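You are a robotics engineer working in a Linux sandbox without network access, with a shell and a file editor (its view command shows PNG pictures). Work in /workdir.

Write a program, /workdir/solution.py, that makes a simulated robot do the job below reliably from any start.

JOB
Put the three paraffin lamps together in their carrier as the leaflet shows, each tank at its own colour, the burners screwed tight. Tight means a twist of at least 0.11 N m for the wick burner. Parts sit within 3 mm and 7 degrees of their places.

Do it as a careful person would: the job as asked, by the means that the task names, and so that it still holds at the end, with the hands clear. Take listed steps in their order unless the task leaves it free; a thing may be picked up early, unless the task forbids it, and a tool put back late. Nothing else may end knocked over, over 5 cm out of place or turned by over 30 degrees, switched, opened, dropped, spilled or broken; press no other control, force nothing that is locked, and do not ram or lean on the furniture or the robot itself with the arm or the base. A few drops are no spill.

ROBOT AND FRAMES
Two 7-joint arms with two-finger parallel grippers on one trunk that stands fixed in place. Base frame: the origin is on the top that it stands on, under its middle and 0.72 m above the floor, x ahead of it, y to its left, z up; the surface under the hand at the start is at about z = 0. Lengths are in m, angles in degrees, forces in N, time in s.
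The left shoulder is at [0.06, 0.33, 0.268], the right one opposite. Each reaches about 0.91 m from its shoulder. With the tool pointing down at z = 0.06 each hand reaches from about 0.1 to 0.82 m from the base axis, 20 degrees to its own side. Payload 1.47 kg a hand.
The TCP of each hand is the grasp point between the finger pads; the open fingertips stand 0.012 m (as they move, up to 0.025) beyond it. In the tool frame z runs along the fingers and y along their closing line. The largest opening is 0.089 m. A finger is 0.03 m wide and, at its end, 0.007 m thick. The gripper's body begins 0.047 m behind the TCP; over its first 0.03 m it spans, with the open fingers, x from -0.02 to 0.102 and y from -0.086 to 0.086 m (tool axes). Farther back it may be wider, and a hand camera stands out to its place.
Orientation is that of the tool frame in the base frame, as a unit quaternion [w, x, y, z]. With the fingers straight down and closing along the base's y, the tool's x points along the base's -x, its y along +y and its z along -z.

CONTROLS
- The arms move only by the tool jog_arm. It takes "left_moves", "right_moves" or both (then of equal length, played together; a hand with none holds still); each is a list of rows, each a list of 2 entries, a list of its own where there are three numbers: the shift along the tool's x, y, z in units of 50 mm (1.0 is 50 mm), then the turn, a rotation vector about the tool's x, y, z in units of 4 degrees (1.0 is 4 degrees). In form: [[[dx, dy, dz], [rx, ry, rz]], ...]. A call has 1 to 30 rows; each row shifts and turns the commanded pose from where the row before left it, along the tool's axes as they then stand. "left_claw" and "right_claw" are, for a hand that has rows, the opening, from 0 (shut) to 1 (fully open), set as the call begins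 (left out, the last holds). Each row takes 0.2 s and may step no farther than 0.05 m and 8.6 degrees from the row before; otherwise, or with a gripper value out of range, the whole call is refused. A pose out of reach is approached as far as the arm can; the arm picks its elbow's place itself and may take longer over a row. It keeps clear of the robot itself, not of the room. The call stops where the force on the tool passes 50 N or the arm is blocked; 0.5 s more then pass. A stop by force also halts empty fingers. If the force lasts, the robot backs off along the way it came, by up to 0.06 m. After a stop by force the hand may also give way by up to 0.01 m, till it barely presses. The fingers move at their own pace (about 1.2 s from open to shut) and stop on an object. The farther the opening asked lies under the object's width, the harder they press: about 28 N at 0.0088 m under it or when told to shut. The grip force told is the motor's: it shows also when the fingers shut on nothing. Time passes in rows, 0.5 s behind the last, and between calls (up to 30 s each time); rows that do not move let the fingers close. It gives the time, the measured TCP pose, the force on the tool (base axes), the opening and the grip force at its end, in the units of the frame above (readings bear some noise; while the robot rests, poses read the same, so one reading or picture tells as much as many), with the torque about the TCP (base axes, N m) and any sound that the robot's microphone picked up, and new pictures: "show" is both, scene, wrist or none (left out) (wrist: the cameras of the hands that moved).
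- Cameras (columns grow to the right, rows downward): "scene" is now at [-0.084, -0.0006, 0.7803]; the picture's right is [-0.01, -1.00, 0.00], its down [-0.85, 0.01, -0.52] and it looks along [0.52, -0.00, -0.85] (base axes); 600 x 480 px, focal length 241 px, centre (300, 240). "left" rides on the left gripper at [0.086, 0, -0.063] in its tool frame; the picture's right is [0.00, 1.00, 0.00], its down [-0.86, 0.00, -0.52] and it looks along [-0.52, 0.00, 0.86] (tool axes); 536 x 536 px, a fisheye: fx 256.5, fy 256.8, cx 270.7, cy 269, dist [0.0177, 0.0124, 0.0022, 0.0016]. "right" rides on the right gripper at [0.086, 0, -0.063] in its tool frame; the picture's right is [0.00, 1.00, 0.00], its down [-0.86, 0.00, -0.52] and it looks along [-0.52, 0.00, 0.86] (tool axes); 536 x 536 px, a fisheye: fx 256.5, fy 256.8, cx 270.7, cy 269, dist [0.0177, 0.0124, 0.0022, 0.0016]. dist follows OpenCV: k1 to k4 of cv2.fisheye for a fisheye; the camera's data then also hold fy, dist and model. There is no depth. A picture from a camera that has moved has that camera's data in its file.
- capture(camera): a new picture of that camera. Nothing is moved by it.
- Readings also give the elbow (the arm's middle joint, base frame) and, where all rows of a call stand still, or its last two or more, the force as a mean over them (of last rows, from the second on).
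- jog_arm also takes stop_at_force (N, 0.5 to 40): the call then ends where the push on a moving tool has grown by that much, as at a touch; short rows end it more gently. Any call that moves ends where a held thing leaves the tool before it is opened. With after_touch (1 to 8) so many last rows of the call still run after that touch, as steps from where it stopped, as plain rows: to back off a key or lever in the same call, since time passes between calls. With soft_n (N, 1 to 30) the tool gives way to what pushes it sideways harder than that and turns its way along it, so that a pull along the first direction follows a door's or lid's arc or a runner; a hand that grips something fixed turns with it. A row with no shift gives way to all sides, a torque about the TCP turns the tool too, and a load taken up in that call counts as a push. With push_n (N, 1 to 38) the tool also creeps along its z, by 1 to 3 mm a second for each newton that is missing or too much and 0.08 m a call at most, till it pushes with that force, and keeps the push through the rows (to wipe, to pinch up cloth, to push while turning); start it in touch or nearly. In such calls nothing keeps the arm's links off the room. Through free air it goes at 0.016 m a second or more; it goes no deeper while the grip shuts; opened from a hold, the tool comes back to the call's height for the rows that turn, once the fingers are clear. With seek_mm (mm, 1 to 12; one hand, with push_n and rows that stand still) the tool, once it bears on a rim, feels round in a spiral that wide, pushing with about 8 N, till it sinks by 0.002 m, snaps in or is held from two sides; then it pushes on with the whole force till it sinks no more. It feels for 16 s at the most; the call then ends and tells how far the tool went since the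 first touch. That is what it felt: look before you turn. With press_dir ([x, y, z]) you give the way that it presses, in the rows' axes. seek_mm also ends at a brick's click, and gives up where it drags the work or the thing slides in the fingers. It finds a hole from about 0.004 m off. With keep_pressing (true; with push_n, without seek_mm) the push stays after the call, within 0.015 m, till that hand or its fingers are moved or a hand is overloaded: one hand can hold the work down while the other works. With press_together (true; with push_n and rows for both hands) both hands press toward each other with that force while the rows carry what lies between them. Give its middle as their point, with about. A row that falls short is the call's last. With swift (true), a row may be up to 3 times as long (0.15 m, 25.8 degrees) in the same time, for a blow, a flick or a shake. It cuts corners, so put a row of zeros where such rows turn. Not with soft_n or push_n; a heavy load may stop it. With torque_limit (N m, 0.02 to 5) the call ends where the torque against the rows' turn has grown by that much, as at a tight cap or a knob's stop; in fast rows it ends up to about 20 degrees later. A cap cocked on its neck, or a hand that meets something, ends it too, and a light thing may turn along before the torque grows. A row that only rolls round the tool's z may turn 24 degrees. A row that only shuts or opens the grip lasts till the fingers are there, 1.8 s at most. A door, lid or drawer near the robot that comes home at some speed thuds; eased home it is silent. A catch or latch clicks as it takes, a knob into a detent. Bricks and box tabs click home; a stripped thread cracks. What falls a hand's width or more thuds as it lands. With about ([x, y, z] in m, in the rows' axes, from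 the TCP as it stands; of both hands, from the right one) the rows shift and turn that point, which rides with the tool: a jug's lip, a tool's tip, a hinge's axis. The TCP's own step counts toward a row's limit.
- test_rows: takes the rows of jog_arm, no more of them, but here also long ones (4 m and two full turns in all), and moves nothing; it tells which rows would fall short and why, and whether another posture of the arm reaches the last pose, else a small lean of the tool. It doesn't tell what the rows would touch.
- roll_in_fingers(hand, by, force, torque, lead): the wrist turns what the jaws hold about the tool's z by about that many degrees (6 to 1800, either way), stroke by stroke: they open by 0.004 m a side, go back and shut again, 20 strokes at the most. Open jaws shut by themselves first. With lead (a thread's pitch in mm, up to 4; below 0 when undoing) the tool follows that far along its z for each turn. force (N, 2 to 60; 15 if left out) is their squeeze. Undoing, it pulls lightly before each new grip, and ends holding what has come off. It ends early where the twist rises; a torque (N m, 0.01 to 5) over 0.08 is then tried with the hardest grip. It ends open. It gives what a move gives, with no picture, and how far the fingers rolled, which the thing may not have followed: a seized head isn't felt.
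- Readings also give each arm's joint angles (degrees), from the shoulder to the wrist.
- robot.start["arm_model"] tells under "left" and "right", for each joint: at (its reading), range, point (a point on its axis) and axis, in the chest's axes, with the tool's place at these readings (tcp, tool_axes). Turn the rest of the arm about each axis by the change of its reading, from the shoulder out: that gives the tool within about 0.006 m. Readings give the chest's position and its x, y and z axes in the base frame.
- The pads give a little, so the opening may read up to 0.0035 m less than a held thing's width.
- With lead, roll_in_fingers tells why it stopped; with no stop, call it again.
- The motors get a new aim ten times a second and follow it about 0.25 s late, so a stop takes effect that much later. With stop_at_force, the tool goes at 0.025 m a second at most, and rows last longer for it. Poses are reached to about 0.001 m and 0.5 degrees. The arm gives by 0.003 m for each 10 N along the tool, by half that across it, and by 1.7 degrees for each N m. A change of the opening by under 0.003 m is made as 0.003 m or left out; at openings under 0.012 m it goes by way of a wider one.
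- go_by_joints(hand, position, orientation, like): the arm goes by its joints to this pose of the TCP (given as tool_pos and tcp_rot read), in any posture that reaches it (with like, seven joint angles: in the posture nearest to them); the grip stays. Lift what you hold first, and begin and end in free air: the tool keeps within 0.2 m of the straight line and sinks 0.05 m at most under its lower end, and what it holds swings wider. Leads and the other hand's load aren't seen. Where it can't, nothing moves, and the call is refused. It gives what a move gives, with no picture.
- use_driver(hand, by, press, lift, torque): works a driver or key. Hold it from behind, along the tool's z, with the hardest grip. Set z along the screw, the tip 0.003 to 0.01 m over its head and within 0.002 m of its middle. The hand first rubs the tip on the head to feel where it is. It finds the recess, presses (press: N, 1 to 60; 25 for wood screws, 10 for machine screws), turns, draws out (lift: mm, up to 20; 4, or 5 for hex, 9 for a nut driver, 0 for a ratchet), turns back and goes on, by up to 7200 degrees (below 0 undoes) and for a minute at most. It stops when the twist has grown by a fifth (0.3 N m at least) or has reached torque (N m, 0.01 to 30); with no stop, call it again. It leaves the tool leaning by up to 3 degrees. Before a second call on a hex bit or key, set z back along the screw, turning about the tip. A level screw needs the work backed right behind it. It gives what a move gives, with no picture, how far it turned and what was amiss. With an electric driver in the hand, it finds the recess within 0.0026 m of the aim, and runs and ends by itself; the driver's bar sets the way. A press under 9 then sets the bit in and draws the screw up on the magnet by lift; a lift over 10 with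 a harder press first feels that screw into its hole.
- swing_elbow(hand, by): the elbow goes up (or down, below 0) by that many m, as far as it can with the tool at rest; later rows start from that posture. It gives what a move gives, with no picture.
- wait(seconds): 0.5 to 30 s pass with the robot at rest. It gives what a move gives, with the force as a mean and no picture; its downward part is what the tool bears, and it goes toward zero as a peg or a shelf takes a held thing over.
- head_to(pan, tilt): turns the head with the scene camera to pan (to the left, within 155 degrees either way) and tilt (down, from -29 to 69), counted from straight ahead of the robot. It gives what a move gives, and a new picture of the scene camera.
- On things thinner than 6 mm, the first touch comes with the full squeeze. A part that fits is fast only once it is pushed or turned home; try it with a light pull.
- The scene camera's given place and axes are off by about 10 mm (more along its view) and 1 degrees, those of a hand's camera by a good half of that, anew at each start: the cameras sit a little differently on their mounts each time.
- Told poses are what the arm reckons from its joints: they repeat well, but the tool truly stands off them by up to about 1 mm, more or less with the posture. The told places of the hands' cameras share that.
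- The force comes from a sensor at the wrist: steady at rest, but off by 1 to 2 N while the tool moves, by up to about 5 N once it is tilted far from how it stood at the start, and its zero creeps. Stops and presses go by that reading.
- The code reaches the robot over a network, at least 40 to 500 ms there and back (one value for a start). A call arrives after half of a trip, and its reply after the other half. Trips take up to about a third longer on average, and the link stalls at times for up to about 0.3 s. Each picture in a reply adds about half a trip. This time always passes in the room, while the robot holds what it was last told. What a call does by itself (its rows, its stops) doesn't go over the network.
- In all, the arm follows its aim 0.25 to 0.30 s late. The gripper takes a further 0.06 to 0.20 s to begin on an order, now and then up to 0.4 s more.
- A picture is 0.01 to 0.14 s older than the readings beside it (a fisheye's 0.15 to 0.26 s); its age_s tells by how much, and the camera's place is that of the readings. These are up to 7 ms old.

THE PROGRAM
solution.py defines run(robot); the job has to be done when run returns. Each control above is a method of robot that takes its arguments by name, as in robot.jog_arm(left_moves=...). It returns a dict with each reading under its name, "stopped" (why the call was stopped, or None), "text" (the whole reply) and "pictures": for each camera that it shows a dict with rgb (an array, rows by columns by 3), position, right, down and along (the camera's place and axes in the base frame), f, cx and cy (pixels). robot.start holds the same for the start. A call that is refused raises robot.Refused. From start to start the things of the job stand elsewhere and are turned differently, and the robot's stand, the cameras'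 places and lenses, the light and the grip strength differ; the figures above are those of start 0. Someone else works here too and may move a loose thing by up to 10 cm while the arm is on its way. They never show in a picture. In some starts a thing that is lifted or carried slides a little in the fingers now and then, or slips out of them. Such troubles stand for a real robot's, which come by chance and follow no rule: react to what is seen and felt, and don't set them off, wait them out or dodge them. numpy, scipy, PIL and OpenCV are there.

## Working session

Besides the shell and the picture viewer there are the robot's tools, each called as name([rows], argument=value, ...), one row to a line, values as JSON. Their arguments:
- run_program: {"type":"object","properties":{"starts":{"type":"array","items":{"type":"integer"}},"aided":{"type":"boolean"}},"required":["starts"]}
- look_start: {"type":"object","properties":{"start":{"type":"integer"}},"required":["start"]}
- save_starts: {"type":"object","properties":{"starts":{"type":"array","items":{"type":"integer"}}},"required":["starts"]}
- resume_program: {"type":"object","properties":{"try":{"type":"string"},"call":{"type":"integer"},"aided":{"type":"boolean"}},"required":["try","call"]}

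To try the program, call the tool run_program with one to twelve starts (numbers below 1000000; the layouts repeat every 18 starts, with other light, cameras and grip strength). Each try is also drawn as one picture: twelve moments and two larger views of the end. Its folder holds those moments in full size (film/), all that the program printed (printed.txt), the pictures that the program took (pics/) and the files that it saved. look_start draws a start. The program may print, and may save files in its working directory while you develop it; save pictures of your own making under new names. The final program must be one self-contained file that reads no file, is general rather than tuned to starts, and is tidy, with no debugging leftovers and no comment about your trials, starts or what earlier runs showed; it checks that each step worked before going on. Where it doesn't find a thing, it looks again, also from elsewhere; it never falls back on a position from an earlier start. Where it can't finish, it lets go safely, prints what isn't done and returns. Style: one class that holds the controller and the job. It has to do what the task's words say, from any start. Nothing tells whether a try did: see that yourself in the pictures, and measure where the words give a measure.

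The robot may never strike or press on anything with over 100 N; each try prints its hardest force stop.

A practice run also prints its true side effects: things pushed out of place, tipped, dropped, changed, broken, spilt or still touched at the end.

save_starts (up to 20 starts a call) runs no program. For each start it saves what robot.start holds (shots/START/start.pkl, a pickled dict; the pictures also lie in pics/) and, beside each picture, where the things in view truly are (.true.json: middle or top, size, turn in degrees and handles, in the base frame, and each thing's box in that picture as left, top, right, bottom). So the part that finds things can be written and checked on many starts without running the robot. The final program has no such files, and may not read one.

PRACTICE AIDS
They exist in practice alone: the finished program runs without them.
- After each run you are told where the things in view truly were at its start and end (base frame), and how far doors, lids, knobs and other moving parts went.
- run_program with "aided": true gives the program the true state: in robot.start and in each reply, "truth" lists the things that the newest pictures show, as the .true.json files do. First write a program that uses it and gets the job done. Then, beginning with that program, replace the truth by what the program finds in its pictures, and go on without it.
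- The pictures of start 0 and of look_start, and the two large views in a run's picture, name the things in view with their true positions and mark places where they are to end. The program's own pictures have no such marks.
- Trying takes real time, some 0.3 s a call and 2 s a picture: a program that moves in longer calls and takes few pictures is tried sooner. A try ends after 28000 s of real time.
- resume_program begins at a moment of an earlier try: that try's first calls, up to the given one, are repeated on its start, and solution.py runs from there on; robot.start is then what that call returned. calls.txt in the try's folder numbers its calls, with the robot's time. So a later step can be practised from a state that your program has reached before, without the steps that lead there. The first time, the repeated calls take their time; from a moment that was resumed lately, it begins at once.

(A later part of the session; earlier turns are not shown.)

```bash
cd /workdir; ls; ls src dev runs; wc -l src/*.py dev/*.py; cat src/a_head.py
```

```text
dev
pics
runs
shots
solution.py
src
start0
view
dev:
__pycache__
ba.py
base.py
cal0.py
draw.py
ex1.py
ex2.py
ex3.py
ex4.py
ex5.py
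g1.py
g2.py
g3.py
g4.py
geo.py
kin.py
m1.py
m2.py
m3.py
m4.py
mock.py
p1.py
p2.py
p3.py
sheet.py
t_carve.py
t_collect.py
t_log.py
t_probe.py
truth.py
v.py

runs:
002_start1
003_start0
004_start0
005_start0
006_start0
007_start0
008_start0
009_start21
009_start33
010_start21
011_start19
011_start20
011_start21
011_start23
011_start24
011_start26
011_start27
011_start28
011_start30
011_start31
011_start33
011_start35
012_start0

src:
a_head.py
b_shapes.py
c_motion.py
  143 src/a_head.py
   24 src/b_shapes.py
  276 src/c_motion.py
   45 dev/ba.py
  128 dev/base.py
    3 dev/cal0.py
   22 dev/draw.py
   37 dev/ex1.py
   25 dev/ex2.py
   16 dev/ex3.py
   21 dev/ex4.py
   29 dev/ex5.py
   12 dev/g1.py
   11 dev/g2.py
   14 dev/g3.py
   10 dev/g4.py
   42 dev/geo.py
   26 dev/kin.py
   18 dev/m1.py
   46 dev/m2.py
   13 dev/m3.py
   18 dev/m4.py
   19 dev/mock.py
   18 dev/p1.py
   17 dev/p2.py
   13 dev/p3.py
   16 dev/sheet.py
   18 dev/t_carve.py
   50 dev/t_collect.py
   26 dev/t_log.py
   16 dev/t_probe.py
   14 dev/truth.py
    7 dev/v.py
 1193 total
"""Assemble three paraffin lamps in their carrier with two arms and their wrist cameras.

Poses are 4 x 4 matrices in the base frame, lengths are in metres and angles in radians unless
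a name says otherwise. A part's frame has its origin in the middle of its foot and z along its axis.
"""
import math
from types import SimpleNamespace as Record

import cv2
import numpy as np
from scipy import ndimage
from scipy.sparse.csgraph import dijkstra
from scipy.spatial import cKDTree
from scipy.spatial.transform import Rotation

HANDS = ("left", "right")
OTHER = {"left": "right", "right": "left"}
FULL_OPENING = 0.089
PARKED = np.radians([90, -8, -100, 68, 0, 110])
UP = np.array([0.0, 0.0, 1.0])
DOWNWARD = np.diag([-1.0, 1.0, -1.0, 1.0])
CAMERA_MOUNT = np.array([[0, -0.8556, -0.5176, 0.0864], [1, 0, 0, 0], [0, -0.5176, 0.8556, -0.0632], [0, 0, 0, 1]])


def shift(x=0.0, y=0.0, z=0.0):
    pose = np.eye(4)
    pose[:3, 3] = x, y, z
    return pose


def turn(axis, degrees):
    pose = np.eye(4)
    pose[:3, :3] = Rotation.from_euler(axis, degrees, degrees=True).as_matrix()
    return pose


def nudge(step):
    """The pose made of a shift and a rotation vector."""
    pose = shift(*step[:3])
    pose[:3, :3] = Rotation.from_rotvec(step[3:6]).as_matrix()
    return pose


def invert(pose):
    return np.linalg.inv(pose)


def apply(pose, points):
    return np.asarray(points) @ pose[:3, :3].T + pose[:3, 3]


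def unit(vectors):
    return vectors / np.maximum(np.linalg.norm(vectors, axis=-1, keepdims=True), 1e-12)


def angle(a, b):
    """Degrees between two directions."""
    return np.degrees(np.arccos(np.clip(np.sum(unit(a) * unit(b), -1), -1, 1)))


def heading(vector):
    return math.degrees(math.atan2(vector[1], vector[0]))


def blend(start, end, share):
    """The pose part way along the straight line and the shortest turn between two poses."""
    pose = start @ nudge(np.r_[0, 0, 0, share * Rotation.from_matrix(start[:3, :3].T @ end[:3, :3]).as_rotvec()])
    pose[:3, 3] += share * (end[:3, 3] - start[:3, 3])
    return pose


def box(x, y, z):
    """A box between the given limits."""
    low, high = np.array([x, y, z], float).T
    return Record(pose=shift(*(low + high) / 2), half=(high - low) / 2, round=False)


def rod(radius, z0, z1):
    """A cylinder about the z axis."""
    return Record(pose=shift(z=(z0 + z1) / 2), half=np.array([radius, radius, (z1 - z0) / 2]), round=True)


def placed(pose, solids):
    return [Record(pose=pose @ s.pose, half=s.half, round=s.round) for s in solids]


def distance(points, solids, limit=0.1):
    """Signed distance from points to the nearest solid, not told beyond the limit."""
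    flat = points.reshape(-1, 3)
    best = np.full(len(flat), float(limit))
    low, high = flat.min(0), flat.max(0)
    for solid in solids:
        axes, middle = solid.pose[:3, :3], solid.pose[:3, 3]
        reach = np.abs(axes) @ solid.half + limit
        if np.any(middle - reach > high) or np.any(middle + reach < low):
            continue
        near = np.flatnonzero(np.abs(flat[:, 2] - middle[2]) < reach[2])
        local = np.abs((flat[near] - middle) @ axes)
        if solid.round:
            local[:, 0], local[:, 1] = np.hypot(local[:, 0], local[:, 1]), -1.0
        local -= solid.half
        gap = np.linalg.norm(np.maximum(local, 0), axis=1) + np.minimum(local.max(1, initial=-1), 0)
        best[near] = np.minimum(best[near], gap)
    return best.reshape(points.shape[:-1])


def fingertip(opening):
    """How far the fingertips stand beyond the TCP at this opening."""
    return math.sqrt(0.055 ** 2 - (0.035465 - (FULL_OPENING - opening) / 2) ** 2) - 0.030


def gripper_balls(opening):
    """Rows of x, y, z and radius that fill the gripper, in the tool frame."""
    tip, half, wide = fingertip(opening), opening / 2, 0.0563 + 0.356 * opening
    side = [(x, half + 0.0035, tip - z, 0.0035)
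            for x in (-0.0125, -0.006, 0, 0.006, 0.0125) for z in (0.0035, 0.011, 0.019, 0.027, 0.035)]
    side += [(x, half + 0.0065, tip - z, 0.006) for x in (-0.004, 0.004) for z in (0.015, 0.025, 0.035)]
    side += [(0, y, z, 0.015) for y, z in np.linspace((half + 0.007, tip - 0.052), (wide - 0.014, -0.058), 3)]
    side += [(0.006, 0.028, z, 0.031) for z in (-0.076, -0.1, -0.125)]
    side += [(-0.032, 0.015, -0.1, 0.028), (0, 0.045, -0.16, 0.016)]
    middle = [(0.006, 0, -0.076, 0.029), (0, 0, -0.15, 0.047), (0.093, 0, -0.072, 0.022), (0.093, 0, -0.085, 0.022),
              (0.068, 0, -0.1, 0.012), (0.048, 0, -0.113, 0.012)]
    side = np.array(side)
    return np.vstack([side, side * [1, -1, 1, 1], middle])


def project(view, points):
    """Pixels at which a fisheye view shows these points."""
    local = (np.asarray(points) - view.pose[:3, 3]) @ view.pose[:3, :3]
    radius = np.hypot(local[..., 0], local[..., 1])
    off_axis = np.arctan2(radius, local[..., 2])
    bent = off_axis * np.polyval(view.lens, off_axis ** 2)
    return local[..., :2] * (bent / np.maximum(radius, 1e-12))[..., None] * view.focal + view.centre


def sight(view, pixels):
    """Directions in which a fisheye view looks through these pixels."""
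    flat = (np.asarray(pixels, float) - view.centre) / view.focal
    bent = off_axis = np.linalg.norm(flat, axis=-1, keepdims=True)
    for _ in range(6):
        off_axis = bent / np.polyval(view.lens, off_axis ** 2)
    return np.concatenate([unit(flat) * np.sin(off_axis), np.cos(off_axis)], -1) @ view.pose[:3, :3].T
```

```bash
cd /workdir; cat src/b_shapes.py; cat src/c_motion.py
```

```text
SHAPES = {
    "tank": [box((-0.027, 0.027), (-0.027, 0.027), (0, 0.04)), box((0.027, 0.037), (-0.01, 0.01), (0.018, 0.04)),
             rod(0.012, 0.04, 0.046)],
    "burner": [rod(0.0037, 0, 0.02), rod(0.0064, 0.02, 0.027), rod(0.012, 0.027, 0.035), rod(0.0213, 0.035, 0.047),
               rod(0.0035, 0.047, 0.06)],
    "dome": [rod(0.0134, 0, 0.025)],
    "reflector": [box((-0.001, 0.001), (-0.0049, 0.0049), (0, 0.042)),
                  *placed(shift(z=0.0665) @ turn("y", 90), [rod(0.0268, -0.0015, 0.0015)])],
    "chimney": [rod(0.0185, 0, 0.015), rod(0.0228, 0.015, 0.052), rod(0.018, 0.052, 0.065), rod(0.015, 0.065, 0.096)],
    "carrier": [box((-0.05, 0.05), (-0.15, 0.15), (0, 0.0283)), box((-0.03, 0.03), (0.137, 0.145), (0.028, 0.052)),
                box((-0.03, 0.03), (-0.145, -0.137), (0.028, 0.052))],
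    "leaflet": [box((0, 0.195), (-0.21, 0.21), (0, 0.004)),
                *placed(turn("y", 29), [box((-0.002, 0.06), (-0.21, 0.21), (0, 0.305))])],
    "rack": [box((-0.128, 0.128), (-0.051, 0.153), (0, 0.008)), box((-0.12, 0.12), (-0.02, 0.02), (0, 0.038))],
    "rail": [box((-0.127, 0.127), (-0.029, 0.173), (0, 0.008)), box((-0.121, 0.121), (-0.016, 0.016), (0, 0.025))],
    "room": [box((-2, 2), (-2, 2), (-1, 0)), box((-2, 2), (-1, -0.615), (0, 0.25)), box((-2, 2), (-1, -0.59), (0.222, 0.25)),
             box((-2, 2), (-1, -0.67), (0, 2)), box((-2, -0.42), (-1, -0.5), (0, 2)), box((0.5, 2), (-1, -0.5), (0, 2))],
}
STAND = [rod(0.055, 0, 0.1), box((-0.12, 0.088), (-0.04, 0.04), (0.08, 0.125)), box((-0.25, -0.04), (-0.08, 0.08), (0.68, 0.9)),
         *placed(shift(0.005, 0, 0.11) @ turn("y", -13), [rod(0.03, 0, 0.7)]),
         *[solid for y in (-0.33, 0.33) for solid in placed(shift(0.06, y), [
             rod(0.066, 0, 0.012), rod(0.048, 0, 0.15), box((-0.11, 0), (-0.03, 0.03), (0, 0.06))])]]


class LampJob:
    """The controller and the job."""

    def __init__(self, robot):
        self.robot = robot
        self.reading = robot.start
        self.random = np.random.default_rng(0)
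        self.arms = {hand: self.build_arm(hand) for hand in HANDS}
        self.things = []
        self.held = {hand: None for hand in HANDS}
        self.correction = {hand: np.eye(4) for hand in HANDS}

    # Readings and commands

    def command(self, name, **arguments):
        reply = getattr(self.robot, name)(**arguments)
        if "left_tool_pos" in reply:
            self.reading = reply
        return reply

    def tool(self, hand):
        w, x, y, z = self.reading[hand + "_tcp_rot"]
        return nudge(np.r_[self.reading[hand + "_tool_pos"], Rotation.from_quat([x, y, z, w]).as_rotvec()])

    def joints(self, hand):
        return np.radians(self.reading[hand + "_joint angles"])

    def opening(self, hand):
        return float(np.clip(self.reading[hand + "_gripper_width"], 0, FULL_OPENING))

    def set_opening(self, hand, opening):
        self.command("jog_arm", **{hand + "_moves": [[[0, 0, 0], [0, 0, 0]]],
                                   hand + "_claw": float(np.clip(opening / FULL_OPENING, 0, 1))})

    def glide(self, hand, goal, step=0.02, **options):
        """Move the tool in a straight line. Tells whether it got there without being stopped."""
        start = self.tool(hand)
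        way = invert(start) @ goal
        swing = np.degrees(Rotation.from_matrix(way[:3, :3]).magnitude())
        count = int(np.clip(max(np.linalg.norm(way[:3, 3]) / step, swing / 6) + 1, 1, 30))
        poses = [blend(start, goal, i / count) for i in range(count + 1)]
        steps = [invert(a) @ b for a, b in zip(poses, poses[1:])]
        rows = [[(s[:3, 3] / 0.05).tolist(), (Rotation.from_matrix(s[:3, :3]).as_rotvec(degrees=True) / 4).tolist()]
                for s in steps]
        return not self.command("jog_arm", **{hand + "_moves": rows}, **options)["stopped"]

    # Kinematics

    def build_arm(self, hand):
        """Joint twists, balls that fill the links, and a table of postures to start searches from."""
        model, chest = self.robot.start["arm_model"][hand], np.array(self.robot.start["chest position"])
        points, axes = np.array(model["point"]) + chest, unit(np.array(model["axis"], float))
        twists = np.zeros((7, 4, 4))
        twists[:, :3, :3] = np.cross(np.eye(3), axes[:, None])
        twists[:, :3, 3] = -np.cross(axes, points)
        tool = shift(*(np.array(model["tcp"]) + chest))
        tool[:3, :3] = Rotation.from_matrix(np.array(model["tool_axes"]).T).as_matrix()
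        shoulder, elbow, wrist, flange = points[[1, 3, 4, 6]]
        upper, fore = unit(points[2] - shoulder), axes[4] * np.sign((wrist - elbow) @ axes[4])
        a, b, c = axes[[1, 3, 5]] * np.array([[1], [-1], [-1]]) * (1 if hand == "right" else -1)
        bend = wrist - 0.3425 * fore
        spine = [(shoulder * [1, 1, 0], 0, 0), (shoulder, 0, 0.05), (shoulder + 0.09 * a, 1, 0.055),
                 (shoulder + 0.09 * a + 0.15 * upper, 2, 0.052), (shoulder + 0.17 * upper, 2, 0.052), (elbow, 3, 0.05),
                 (elbow + 0.085 * b, 3, 0.052), (bend + 0.05 * fore + 0.075 * b, 4, 0.045), (bend + 0.06 * fore, 4, 0.045),
                 (bend + 0.19 * fore, 4, 0.045), (wrist + 0.065 * c - 0.07 * fore, 5, 0.035), (wrist + 0.065 * c, 5, 0.04),
                 (wrist, 5, 0.045), (flange - 0.097 * tool[:3, 2], 6, 0.045), (flange, 6, 0.042)]
        balls = np.array([(*point, 1, radius + 0.005, link) for (p, _, _), (q, link, radius) in zip(spine, spine[1:])
                          for point in np.linspace(q, p, int(np.linalg.norm(q - p) / 0.045) + 1, endpoint=False)])
        arm = Record(at=np.radians(model["at"]), limits=np.radians(model["range"]).T, points=points, axes=axes,
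                     twists=twists, tool=tool, balls=balls[:, :4], radii=balls[:, 4], link=balls[:, 5].astype(int))
        seeds = self.random.normal([0, -0.2, 0, 2.1, 0, 1.3, 0], [1.2, 0.7, 0.7, 0.6, 0.9, 0.7, 0], (40000, 7))
        arm.seeds = seeds[np.all((seeds > arm.limits[0]) & (seeds < arm.limits[1]), 1)]
        arm.seed_tools = self.links(arm, arm.seeds)[:, 7] @ tool
        arm.seed_tree = cKDTree(np.c_[arm.seed_tools[:, :3, 3], 0.25 * arm.seed_tools[:, :3, 2]])
        return arm

    @staticmethod
    def links(arm, postures):
        """How each link has moved from the model's posture, for a batch of postures."""
        frames = np.tile(np.eye(4), (len(postures), 8, 1, 1))
        for j, twist in enumerate(arm.twists):
            a = (postures[:, j] - arm.at[j])[:, None, None]
            frames[:, j + 1] = frames[:, j] @ (np.eye(4) + np.sin(a) * twist + (1 - np.cos(a)) * (twist @ twist))
        return frames

    def solve(self, arm, goals, postures, rounds=14):
        """Damped inverse kinematics for a batch. Gives the postures and which of them reach their goals."""
        for _ in range(rounds):
            frames = self.links(arm, postures)
            tools = frames[:, 7] @ arm.tool
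            axes = np.einsum("njab,jb->nja", frames[:, :7, :3, :3], arm.axes)
            points = np.einsum("njab,jb->nja", frames[:, :7, :3, :3], arm.points) + frames[:, :7, :3, 3]
            twist = np.cross(tools[:, :3, :3], goals[:, :3, :3], axis=1).sum(2) / 2
            error = np.c_[goals[:, :3, 3] - tools[:, :3, 3], 0.3 * twist]
            jacobian = np.concatenate([np.cross(axes, tools[:, None, :3, 3] - points), 0.3 * axes], 2)
            normal = jacobian.transpose(0, 2, 1) @ jacobian + 2e-4 * np.eye(6)
            step = (jacobian @ np.linalg.solve(normal, error[..., None]))[..., 0]
            step *= 0.4 / np.maximum(np.abs(step).max(1, keepdims=True), 0.4)
            postures = np.clip(postures + step, arm.limits[0] + 0.03, arm.limits[1] - 0.03)
        return postures, np.abs(tools - goals).max((1, 2)) < 5e-4

    def seeds(self, hand, goals, count):
        arm = self.arms[hand]
        index = arm.seed_tree.query(np.c_[goals[:, :3, 3], 0.25 * goals[:, :3, 2]], count - 1)[1]
        present = np.broadcast_to(self.joints(hand), (len(goals), 1, 7))
        postures = np.concatenate([arm.seeds[index], present], 1)
        tools = (self.links(arm, postures.reshape(-1, 7))[:, 7] @ arm.tool).reshape(len(goals), count, 4, 4)
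        along = np.einsum("ksab,ka->ksb", tools[..., :3, :2], goals[:, :3, 0])
        roll = np.arctan2(along[..., 1], along[..., 0]) * np.sign(arm.axes[6] @ arm.tool[:3, 2])
        postures[..., 6] = (postures[..., 6] + roll + np.pi) % (2 * np.pi) - np.pi
        return postures.reshape(-1, 7)

    # Keeping clear

    def solids(self, without=()):
        """Everything on and around the table that isn't in a hand."""
        loose = [t for t in self.things if not any(t is u for u in (*without, *self.held.values()))]
        return STAND + [solid for thing in loose for solid in placed(thing.pose, SHAPES[thing.kind])]

    def hand_balls(self, hand, opening=None):
        """Balls that fill the gripper and what it holds, in the tool frame."""
        balls = gripper_balls(self.opening(hand) if opening is None else opening)
        part = self.held[hand]
        if part is None:
            return balls
        load = [(*apply(part.grip @ s.pose, point), s.half.min()) for s in SHAPES[part.kind]
                for point in np.array(np.meshgrid(*[np.unique([h, 0, -h]) for h in s.half - s.half.min()])).reshape(3, -1).T]
        return np.vstack([balls, load])

    def robot_balls(self, hand):
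        """Balls that fill an arm and its gripper as they stand, in the base frame."""
        arm, balls = self.arms[hand], gripper_balls(self.opening(hand))
        frames = self.links(arm, self.joints(hand)[None])[0]
        return np.vstack([np.c_[np.einsum("mab,mb->ma", frames[arm.link, :3], arm.balls), arm.radii],
                          np.c_[apply(self.tool(hand), balls[:, :3]), balls[:, 3]]])

    def off_other_arm(self, hand, centres):
        balls = self.robot_balls(OTHER[hand])
        balls = balls[balls[:, 3] > 0.01]
        squares = (centres ** 2).sum(-1)[..., None] - 2 * centres @ balls[:, :3].T + (balls[:, :3] ** 2).sum(1)
        return (np.sqrt(np.maximum(squares, 0)) - balls[:, 3]).min(-1) - 0.015

    def hand_gaps(self, hand, tools, balls, solids):
        """Free space around each ball of the hand, for a batch of tool poses."""
        centres = np.einsum("nab,mb->nma", tools[:, :3, :3], balls[:, :3]) + tools[:, None, :3, 3]
        return np.minimum(distance(centres, solids, 0.07), self.off_other_arm(hand, centres)) - balls[:, 3]

    def arm_gaps(self, hand, frames, solids):
        """Free space around the moving links, toward the room, the other arm and the arm's own trunk."""
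        arm = self.arms[hand]
        centres = np.einsum("nmab,mb->nma", frames[:, arm.link, :3], arm.balls)
        moving, inner, outer = arm.link > 0, arm.link <= 2, arm.link >= 5
        gaps = np.minimum(distance(centres[:, moving], solids, 0.12), self.off_other_arm(hand, centres[:, moving]))
        bulk = gripper_balls(FULL_OPENING)
        bulk = bulk[bulk[:, 3] > 0.01]
        tools = frames[:, 7] @ arm.tool
        ends = np.concatenate([centres[:, outer], bulk[:, :3] @ tools[:, :3, :3].transpose(0, 2, 1) + tools[:, None, :3, 3]], 1)
        own = (np.linalg.norm(ends[:, :, None] - centres[:, None, inner], axis=3) - arm.radii[inner]).min(2)
        return np.c_[gaps - arm.radii[moving], own - np.r_[arm.radii[outer], bulk[:, 3] + 0.008]]

    def rate(self, hand, paths, balls, solids, margin=0.001, tries=14):
        """Best postures for each candidate path of tool poses, and its cost (infinite where it can't be done)."""
        arm, paths = self.arms[hand], np.array(paths)
        count, length = paths.shape[:2]
        gaps = self.hand_gaps(hand, paths.reshape(-1, 4, 4), balls, solids).reshape(count, -1)
        scale = np.tile(0.002 + 0.3 * balls[:, 3], length)
        costs = np.where(gaps.min(1) > margin, 3 * np.exp(-np.maximum(gaps, 0) / scale).max(1), np.inf)
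        costs += 0.2 * np.exp(-np.maximum(gaps, 0) / scale).sum(1) / length
        best = np.zeros((count, length, 7))
        free = np.flatnonzero(np.isfinite(costs))
        if len(free) == 0:
            return best, costs
        postures, chain, strain = self.seeds(hand, paths[free, 0], tries), [], 0
        for i in range(length):
            postures, reached = self.solve(arm, np.repeat(paths[free, i], tries, 0), postures, 8 if i else 16)
            room = self.arm_gaps(hand, self.links(arm, postures), solids).min(1)
            slack = np.minimum(postures - arm.limits[0], arm.limits[1] - postures)
            here = (6 * np.exp(-np.maximum(room, 0) / 0.015) + 4 * np.exp(-slack / 0.08).sum(1)
                    + 0.3 * postures[:, 2] ** 2 + 0.1 * postures[:, 4] ** 2 + 2 * np.exp(-(postures[:, 5] / 0.3) ** 2))
            strain = np.maximum(strain, np.where(reached & (room > 0.004) & (slack.min(1) > 0.05), here, np.inf))
            chain.append(postures)
        strain = strain + 0.12 * np.abs(chain[0] - self.joints(hand)) @ [2, 2, 2, 2, 2, 2, 1]
        pick = np.arange(len(free)) * tries + strain.reshape(-1, tries).argmin(1)
        best[free], costs[free] = np.stack(chain, 1)[pick], costs[free] + strain[pick]
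        return best, costs

    def route(self, hand, goal, samples):
        """Postures that lead to the goal posture by straight moves of the joints, or None."""
        arm, solids, balls = self.arms[hand], self.solids(), self.hand_balls(hand)
        start = self.joints(hand)

        def gaps(postures):
            frames = self.links(arm, postures)
            tools = frames[:, 7] @ arm.tool
            return np.c_[self.hand_gaps(hand, tools, balls, solids), self.arm_gaps(hand, frames, solids)], tools

        end_gaps, ends = gaps(np.array([start, goal]))
        steepest = angle(ends[:, :3, 2], -UP).max() + (15 if self.held[hand] else 60)

        def is_free(a, b):
            postures = np.linspace(a, b, int(np.abs(b - a).max() / 0.03) + 2)
            room, tools = gaps(postures)
            away = np.abs(postures[:, None] - [start, goal]).max(2)[..., None]
            needed = np.minimum(0.018, (end_gaps - 0.002 + 0.02 * away).min(1))
            return np.all(room > needed) and angle(tools[:, :3, 2], -UP).max() < steepest

        if is_free(start, goal):
            return [goal]
        shares = np.r_[0, 1, 0, 1, self.random.uniform(0, 1, samples)]
        spread = np.r_[0, 0, 0, 0, self.random.uniform(0, 0.12, samples)]
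        lifts = np.r_[0.06, 0.06, 0.15, 0.15, self.random.uniform(0.03, 0.3, samples)]
        seeds = start + shares[:, None] * (goal - start) + 5 * spread[:, None] * self.random.normal(size=(len(shares), 7))
        goals = self.links(arm, seeds)[:, 7] @ arm.tool
        for pose, share, wide, lift in zip(goals, shares, spread, lifts):
            line = blend(ends[0], ends[1], share)
            axis = np.cross(pose[:3, 2], line[:3, 2])
            pose[:] = nudge(np.r_[0, 0, 0, unit(axis) * np.radians(angle(pose[:3, 2], line[:3, 2]))]) @ pose
            pose[:3, 3] = line[:3, 3] + lift * UP + wide * self.random.normal(size=3) * [1, 1, 0]
        postures, reached = self.solve(arm, goals, seeds)
        nodes = np.vstack([start, goal, postures[reached & (gaps(postures)[0].min(1) > 0.01)]])
        lengths = np.linalg.norm((nodes[:, None] - nodes) * [1, 1, 1, 1, 0.7, 0.7, 0.3], axis=2) + 0.3
        cleared = {(0, 1): False}
        for _ in range(4 * samples):
            for (i, j), free in cleared.items():
                if not free:
                    lengths[i, j] = lengths[j, i] = 0
            before, way = dijkstra(lengths, indices=1, return_predecessors=True)[1], [0]
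            while before[way[-1]] >= 0:
                way.append(before[way[-1]])
            if len(way) == 1:
                break
            for edge in (tuple(sorted(pair)) for pair in zip(way, way[1:])):
                if edge not in cleared:
                    cleared[edge] = is_free(*nodes[list(edge)])
                if not cleared[edge]:
                    break
            else:
                return list(nodes[way[1:]])
        return None

    def travel(self, hand, goal):
        """Go to a posture through free air, in hops short enough to stay on the checked way."""
        arm = self.arms[hand]
        for samples in (30, 100, 200):
            way = self.route(hand, goal, samples)
            if way is None:
                continue
            try:
                for a, b in zip([self.joints(hand)] + way, way):
                    hops = int(np.max(np.abs(b - a) / [1, 0.8, 1, 0.8, 1.2, 1, 2.6])) + 1
                    for posture in np.linspace(a, b, hops + 1)[1:]:
                        pose = self.links(arm, posture[None])[0, 7] @ arm.tool
                        x, y, z, w = Rotation.from_matrix(pose[:3, :3]).as_quat().tolist()
                        if self.command("go_by_joints", hand=hand, position=pose[:3, 3].tolist(), orientation=[w, x, y, z],
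                                        like=np.degrees(posture).tolist())["stopped"]:
                            return False
                return True
            except self.robot.Refused:
                continue
        return False

    def go_to_best(self, hand, poses, penalties=0.0, margin=0.012):
        """Go to the most convenient of several tool poses. Gives its index, or None."""
        postures, costs = self.rate(hand, [[pose] for pose in poses], self.hand_balls(hand), self.solids(), margin)
        costs = costs + penalties
        for i in np.argsort(costs)[:4]:
            if np.isfinite(costs[i]) and self.travel(hand, postures[i, 0]):
                return i
        return None

    def park(self, hand):
        """Raise an arm out of the other's way, with its shoulder turned to the back."""
        posture = np.r_[PARKED, self.joints(hand)[6]]
        return np.abs(posture - self.joints(hand))[[1, 3, 5]].max() < 0.05 or self.travel(hand, posture)
```

```bash
cd /workdir; cat runs/012_start0/log.txt | cut -c1-260; cat dev/t_carve.py; cat dev/t_log.py; cat dev/draw.py dev/geo.py dev/cal0.py dev/truth.py
```

```text
1 2.5 go_by_joints left [0.4885, 0.2255, 0.6802] [31, -22, -12, 83, -5, 71, -69] w 0.0887 F [0.0, 0.1, 0.4]  like [31, -22, -11, 83, -5, 71, -69] real 9.1 
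2 4.7 go_by_joints left [0.3234, 0.3296, 1.0012] [2, -20, 0, 45, -2, 60, 1] w 0.0887 F [-0.9, -0.1, 0.5]  like [0, -20, 0, 45, 0, 60, 0] real 5.8 
3 6.2 go_by_joints right [0.3413, -0.1462, 0.4532] [104, -57, -46, 109, -14, 94, -152] w 0.0887 F [-0.7, 0.4, -0.2]  like [104, -58, -47, 109, -14, 94, -152] real 3.6 
4 7.7 go_by_joints right [0.3106, -0.1024, 0.5684] [137, -69, -52, 87, 0, 101, -165] w 0.0887 F [-0.1, -0.2, 0.0]  like [137, -69, -51, 87, 0, 101, -165] real 4.0 
5 15.2 go_by_joints right [0.3758, -0.0455, 0.5502] [15, 27, -4, 67, 86, 145, 173] w 0.0887 F [-0.4, 0.2, -0.2]  like [154, -73, -70, 74, 17, 103, -156] real 23.9 
6 16.6 go_by_joints left [0.2418, 0.3302, 1.1082] [2, -20, -1, 44, -2, 31, 1] w 0.0887 F [-1.3, -0.4, 0.5]  like [0, -20, 0, 45, 0, 30, 0] real 5.1 
7 16.6 capture right real 3.1 
8 18.6 go_by_joints left [0.1887, 0.201, 1.1079] [44, -20, 0, 46, 1, 30, -1] w 0.0887 F [-0.3, 0.3, 0.6]  like [45, -20, 0, 45, 0, 30, 0] real 5.7 
9 18.6 capture right real 2.4 
10 20.5 go_by_joints left [0.0595, 0.1478, 1.108] [87, -20, 1, 45, 2, 30, -1] w 0.0887 F [-0.9, -0.3, 0.9]  like [90, -20, 0, 45, 0, 30, 0] real 6.1 
11 20.5 capture right real 3.3 
12 22.5 go_by_joints left [-0.0693, 0.2017, 1.1081] [134, -20, 0, 45, 1, 30, 0] w 0.0887 F [-0.8, -0.6, 0.6]  like [135, -20, 0, 45, 0, 30, 0] real 6.1 
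13 22.5 capture right real 2.4 
14 24.2 go_by_joints left [-0.1196, 0.2988, 1.108] [166, -20, 1, 45, 4, 30, -2] w 0.0887 F [-1.0, -1.2, 0.3]  like [170, -20, 0, 45, 0, 30, 0] real 6.0 
15 24.2 capture right real 2.3 
16 26.4 go_by_joints left [-0.0207, 0.1672, 1.1082] [111, -20, 1, 45, 7, 30, -3] w 0.0887 F [-1.1, -0.4, 0.7]  like [113, -20, 1, 45, 3, 30, -1] real 8.0 
17 28.3 go_by_joints left [0.1443, 0.1684, 1.1081] [60, -20, 1, 45, 4, 30, -2] w 0.0887 F [-1.5, -0.2, 0.9]  like [60, -20, 1, 45, 2, 30, -1] real 7.6 
18 30.2 go_by_joints left [0.2399, 0.3023, 1.1083] [7, -20, 0, 45, 2, 30, -1] w 0.0887 F [-1.4, -0.4, 0.5]  like [8, -20, 0, 45, 1, 30, 0] real 6.5 
19 32.1 go_by_joints left [0.1891, 0.459, 1.1082] [-44, -20, 0, 45, -1, 30, 0] w 0.0887 F [-1.5, -0.8, 0.0]  like [-45, -20, 0, 45, 0, 30, 0] real 6.4 
20 32.1 capture right real 3.2 
21 34.1 go_by_joints left [0.0599, 0.5115, 1.1083] [-88, -20, -1, 45, -2, 30, 0] w 0.0887 F [-1.2, -1.3, -0.1]  like [-90, -20, 0, 45, 0, 30, 0] real 6.7 
22 34.1 capture right real 2.6 
23 36.1 go_by_joints left [-0.0687, 0.4585, 1.1082] [-132, -20, -1, 45, -3, 30, 1] w 0.0887 F [-1.4, -1.2, 0.0]  like [-135, -20, 0, 45, 0, 30, 0] real 6.3 
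24 36.1 capture right real 2.0 
25 38.3 go_by_joints left [0.0285, 0.6311, 0.9234] [-125, -28, 0, 65, 46, 66, -1] w 0.0887 F [-1.5, -1.1, 0.1]  like [-121, -28, 0, 65, 43, 65, 0] real 5.4 
26 40.0 go_by_joints left [0.2633, 0.5225, 0.8382] [-104, -35, -1, 85, 86, 96, 0] w 0.0887 F [-1.0, 0.1, 0.2]  like [-110, -35, 0, 85, 90, 100, 0] real 5.6 
27 40.0 capture right real 2.2 
28 42.1 go_by_joints left [0.4393, 0.414, 0.6186] [-83, -35, 29, 85, 42, 98, 0] w 0.0887 F [-0.5, 0.2, 0.1]  like [-84, -35, 29, 85, 43, 98, 0] real 8.4 
29 43.8 go_by_joints left [0.4469, 0.2559, 0.5153] [-64, -33, 60, 85, -2, 100, 1] w 0.0887 F [-0.3, -0.1, -0.4]  like [-65, -35, 60, 85, 0, 100, 0] real 7.3 
30 43.8 capture right real 3.1 
31 46.7 go_by_joints left [0.2003, 0.5702, 0.6747] [-48, -34, 10, 85, -31, 101, 1] w 0.0887 F [-0.6, -0.7, -0.2]  like [-49, -34, 10, 85, -31, 100, 1] real 9.6 
32 48.5 go_by_joints left [-0.1953, 0.6956, 0.6017] [-36, -34, -40, 85, -59, 99, 0] w 0.0887 F [-0.2, -0.3, -0.5]  like [-35, -34, -40, 85, -61, 100, 0] real 6.8 
33 51.2 go_by_joints left [-0.498, 0.5731, 0.4505] [-20, -34, -91, 85, -89, 99, 0] w 0.0887 F [-0.1, 0.0, 0.1]  like [-20, -35, -90, 85, -90, 100, 0] real 8.6 
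34 51.2 capture right real 3.1 
35 58.1 go_by_joints left [0.0195, 0.6953, 0.4904] [-18, -38, -53, 88, -14, 107, 7] w 0.0887 F [0.0, 0.2, 0.2]  like [-3, -50, -50, 87, -27, 112, 19] real 15.9 
36 60.4 go_by_joints left [0.0155, 0.245, 0.6487] [-37, -50, -26, 81, 59, 157, 4] w 0.0887 F [-0.3, 0.6, 0.5]  like [13, -66, -9, 88, 36, 125, 38] real 8.0 
REFUSED go_by_joints left from [-36.9, -50.4, -26.2, 80.8, 59.4, 157.4, 4.1] to [29.9, -81.9, 32.6, 90.1, 97.6, 137.8, 56.7] [-0.434  0.236  0.427] it found no way there; nothing moved real 1.8
37 62.8 go_by_joints left [0.1717, 0.5275, 0.5438] [14, -43, -43, 83, 0, 128, 2] w 0.0887 F [-0.3, 0.1, 0.1]  like [14, -43, -43, 83, 0, 129, 2] real 9.3 
38 65.0 go_by_joints left [0.44, 0.6604, 0.5068] [65, -34, -60, 85, -59, 100, 0] w 0.0887 F [-0.3, -0.5, -0.4]  like [65, -35, -60, 85, -60, 100, 0] real 7.6 
39 65.0 capture right real 3.1 
40 67.2 go_by_joints left [0.3722, 0.2084, 0.554] [79, -37, -40, 89, -4, 102, -8] w 0.0887 F [-0.2, -0.1, 0.4]  like [83, -39, -40, 89, -6, 102, -6] real 7.0 
41 69.2 go_by_joints left [-0.0129, 0.1376, 0.7015] [99, -43, -20, 93, 48, 105, -13] w 0.0887 F [-0.2, -0.5, 0.2]  like [100, -43, -20, 93, 47, 104, -12] real 6.6 
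42 71.1 go_by_joints left [-0.1623, 0.4468, 0.8263] [118, -48, 0, 97, 100, 106, -18] w 0.0887 F [-0.8, -1.4, -0.5]  like [118, -48, 0, 97, 101, 106, -18] real 6.0 
43 73.2 go_by_joints left [-0.2189, 0.3135, 0.8386] [109, -35, 0, 85, 91, 100, 0] w 0.0887 F [-0.7, -0.9, -0.3]  like [110, -35, 0, 85, 90, 100, 0] real 6.2 
44 73.2 capture right real 2.0 
class Carve(Logged):
    def snap(s,hand,tag):
        o=s.command('capture',camera=hand); pic=dict(o['pictures'][hand]); pic['png']=cv2.imencode('.png',pic.pop('rgb'))[1]
        s.shots.append(dict(pic=pic,hand=hand,tag=tag,reading={k:v for k,v in s.reading.items() if k not in('pictures','arm_model','truth','text')}))
    def run(s):
        C=shift(0.26,0.015); s.shots=[]
        s.things=[Record(kind='room',pose=C),Record(kind='carrier',pose=C),Record(kind='leaflet',pose=C@shift(0.13,0))]
        s.travel('left',np.radians([0,-20,0,45,0,60,0]))
        cam=np.eye(4); al=unit(np.array([-0.36,0.5,0.0])); poses=[]
        for sg in(1,-1):
            cam[:3,2]=al; cam[:3,0]=sg*UP; cam[:3,1]=np.cross(al,sg*UP); cam[:3,3]=[0.40,-0.15,0.55]; poses.append(cam@invert(CAMERA_MOUNT))
        print(s.go_to_best('right',poses))
        for j1 in(0,45,90,135,170,-45,-90,-135):
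            if s.travel('left',np.radians([j1,-20,0,45,0,30,0])): s.snap('right','a')
        for j1,j3,j5 in((-110,0,90),(-65,60,0),(-20,-90,-90),(20,90,60),(65,-60,-60),(110,0,90)):
            if s.travel('left',np.radians([j1,-35,j3,85,j5,100,0])): s.snap('right','b')
        s.summary(); pickle.dump(dict(shots=s.shots,start={k:v for k,v in s.robot.start.items() if k!='pictures'}),open('data.pkl','wb'))
def run(robot): Carve(robot).run()
    # dev
import pickle, time, sys
sys.path.insert(0,'/workdir/dev')
from truth import things as true_things
np.set_printoptions(precision=4,suppress=True,linewidth=200)
def layout_of(st):
    def score(i):
        tr=true_things(i); return sum(min(np.abs(np.array(t['centre'])-u['centre']).sum() for u in tr) for t in st['truth'])
    return min(range(18),key=score)
class Logged(LampJob):
    def __init__(s,robot):
        s.log=open('log.txt','w'); s.t0=time.time(); s.spent={}; s.ncall=0
        super().__init__(robot)
    def note(s,*a): print(*a,file=s.log); s.log.flush()
    def command(s,name,**k):
        t=time.time(); c=s.reading['clock']; h=k.get('hand') or k.get('camera') or ('left' if 'left_moves' in k else 'right')
        try: o=super().command(name,**k)
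        except s.robot.Refused as e:
            s.note('REFUSED',name,h,'from',s.reading[h+'_joint angles'],'to',np.round(k.get('like',[]),1).tolist(),np.round(k.get('position',[]),3),str(e)[:300],'real %.1f'%(time.time()-t)); s.spent.setdefault('refused',[]).append(time.time()-t); raise
        s.ncall+=1; s.spent.setdefault(name,[]).append(time.time()-t)
        r=s.reading; extra={a:b for a,b in k.items() if a not in('hand','position','orientation','like','camera') and not a.endswith('_moves')}
        s.note(s.ncall,'%.1f'%r['clock'],name,h,*( [] if name=='capture' else [r[h+'_tool_pos'],np.round(r[h+'_joint angles']).astype(int).tolist(),'w',r[h+'_gripper_width'],'F',r[h+'_contact_force'],extra or '','like '+str(np.round(k['like']).astype(int).tolist()) if 'like' in k else '']),'real %.1f'%(time.time()-t),o.get('stopped') or '')
        if o.get('stopped') and 'as much as was asked' not in o['stopped'] and name!='roll_in_fingers': print('STOPPED',s.ncall,name,o['stopped'])
        return o
    def summary(s):
        print('real',round(time.time()-s.t0),'sim',s.reading['clock'],{k:(len(v),round(sum(v))) for k,v in s.spent.items()},[(k,v) for k,v in s.reading.items() if 'so far' in k])
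import pickle,glob,json,sys,os
import numpy as np, cv2
np.set_printoptions(precision=4,suppress=True,linewidth=200)
def src(*names):
    return ''.join(open(f).read() for f in sorted(glob.glob('/workdir/src/[a-z]_*.py')) if not names or os.path.basename(f)[0] in names)
def save(name,rgb): cv2.imwrite('/workdir/view/'+name,np.ascontiguousarray(rgb[:,:,::-1]))
def wire(s):
    if s.round:
        a=np.linspace(0,2*np.pi,40); L=[np.c_[np.cos(a)*s.half[0],np.sin(a)*s.half[0],np.full(40,z)] for z in(-s.half[2],s.half[2])]
    else:
        L=[];t=np.linspace(-1,1,30)
        for k in range(3):
            for a in(-1,1):
                for b in(-1,1): L.append(np.roll(np.c_[t,np.full(30,a),np.full(30,b)],k,1)*s.half)
    return [l@s.pose[:3,:3].T+s.pose[:3,3] for l in L]
def grid(ims,cols):
    H=max(i.shape[0] for i in ims);W=max(i.shape[1] for i in ims)
    ims=[cv2.copyMakeBorder(np.ascontiguousarray(i),0,H-i.shape[0],0,W-i.shape[1],0) for i in ims]
    while len(ims)%cols: ims.append(ims[0]*0)
    return np.vstack([np.hstack(ims[i:i+cols]) for i in range(0,len(ims),cols)])
def label(im,t,y=12,c=(255,255,0)):
    im=np.ascontiguousarray(im); cv2.putText(im,str(t),(2,y),0,0.42,(0,0,0),3); cv2.putText(im,str(t),(2,y),0,0.42,c,1); return im
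import numpy as np, cv2, pickle, glob, json
from scipy.spatial.transform import Rotation as Rot
np.set_printoptions(precision=4,suppress=True,linewidth=200)
def q2m(q): return Rot.from_quat([q[1],q[2],q[3],q[0]]).as_matrix()
class Cam:
    def __init__(s,pic,corr=None):
        s.pic=pic; s.rgb=pic['rgb']
        R=np.array([pic['right'],pic['down'],pic['along']],float).T
        u,_,v=np.linalg.svd(R); s.R0=u@v; s.p0=np.array(pic['position'],float)
        s.f=np.array([pic['f'],pic.get('fy',pic['f'])]); s.c=np.array([pic['cx'],pic['cy']]); s.k=pic.get('dist')
        s.set(np.zeros(6) if corr is None else corr)
    def set(s,c):
        s.p=s.p0+s.R0@c[:3]; s.R=s.R0@Rot.from_rotvec(c[3:6]).as_matrix(); return s
    def proj(s,P):
        X=(np.asarray(P,float)-s.p)@s.R
        if s.k is None: return X[...,:2]/X[...,2:]*s.f+s.c
        r=np.hypot(X[...,0],X[...,1]); t=np.arctan2(r,X[...,2]); t2=t*t;k=s.k
        td=t*(1+t2*(k[0]+t2*(k[1]+t2*(k[2]+t2*k[3]))))
        return X[...,:2]*(td/np.maximum(r,1e-12))[...,None]*s.f+s.c
    def ray(s,uv):
        m=(np.asarray(uv,float)-s.c)/s.f
        if s.k is None:
            d=np.concatenate([m,np.ones_like(m[...,:1])],-1); d/=np.linalg.norm(d,axis=-1,keepdims=True); return d@s.R.T
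        td=np.linalg.norm(m,axis=-1); t=td.copy(); k=s.k
        for _ in range(12):
            t2=t*t; t=td/(1+t2*(k[0]+t2*(k[1]+t2*(k[2]+t2*k[3]))))
        d=np.concatenate([m*(np.sin(t)/np.maximum(td,1e-12))[...,None],np.cos(t)[...,None]],-1)
        return d@s.R.T
    def onz(s,uv,z):
        d=s.ray(uv); return s.p+d*((z-s.p[2])/d[...,2])[...,None]
    def plane(s,o,u,v,ur,vr,res):
        a=np.arange(ur[0],ur[1],res); b=np.arange(vr[0],vr[1],res)
        P=np.array(o)+a[None,:,None]*np.array(u,float)+b[:,None,None]*np.array(v,float)
        uv=s.proj(P).astype(np.float32)
        return cv2.remap(s.rgb,uv[...,0],uv[...,1],cv2.INTER_CUBIC)
def tri(cams,uvs):
    A=np.zeros((3,3));b=np.zeros(3)
    for c,uv in zip(cams,uvs):
        d=c.ray(uv); M=np.eye(3)-np.outer(d,d); A+=M;b+=M@c.p
    return np.linalg.solve(A,b)
def load(pat): return [pickle.load(open(f,'rb')) for f in sorted(glob.glob(pat))]
def save(name,rgb): cv2.imwrite('/workdir/view/'+name,np.ascontiguousarray(rgb[:,:,::-1]))
import numpy as np
CL=np.array([-0.003601, -0.003705, 0.001494, -1.8e-05, 0.005797, -0.004393])
CR=np.array([0.005632, 0.002696, -0.004495, 0.008748, 0.002081, -0.009886])
import json,glob
def things(s):
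    out=[]
    for c in ('scene','left','right'):
        for t in json.load(open(f'/workdir/shots/{s}/pics/000_{c}.true.json'))['things']:
            if not any(o['name']==t['name'] and o['centre']==t['centre'] for o in out): out.append(t)
    return sorted(out,key=lambda t:(t['name'],t['centre'][0]))
if __name__=='__main__':
    import pickle
    for s in range(18):
        d=pickle.load(open(f'/workdir/shots/{s}/start.pkl','rb'))
        print('==',s,d['left_tool_pos'],d['right_tool_pos'],d.get('head pan, tilt'))
        for t in things(s):
            print('  ',t['name'][:12].ljust(12),t['centre'],t['yaw'],t['tilt'], {k:v for k,v in t.items() if k not in('name','centre','yaw','tilt','box','size','foot_top_z')} or '')
```

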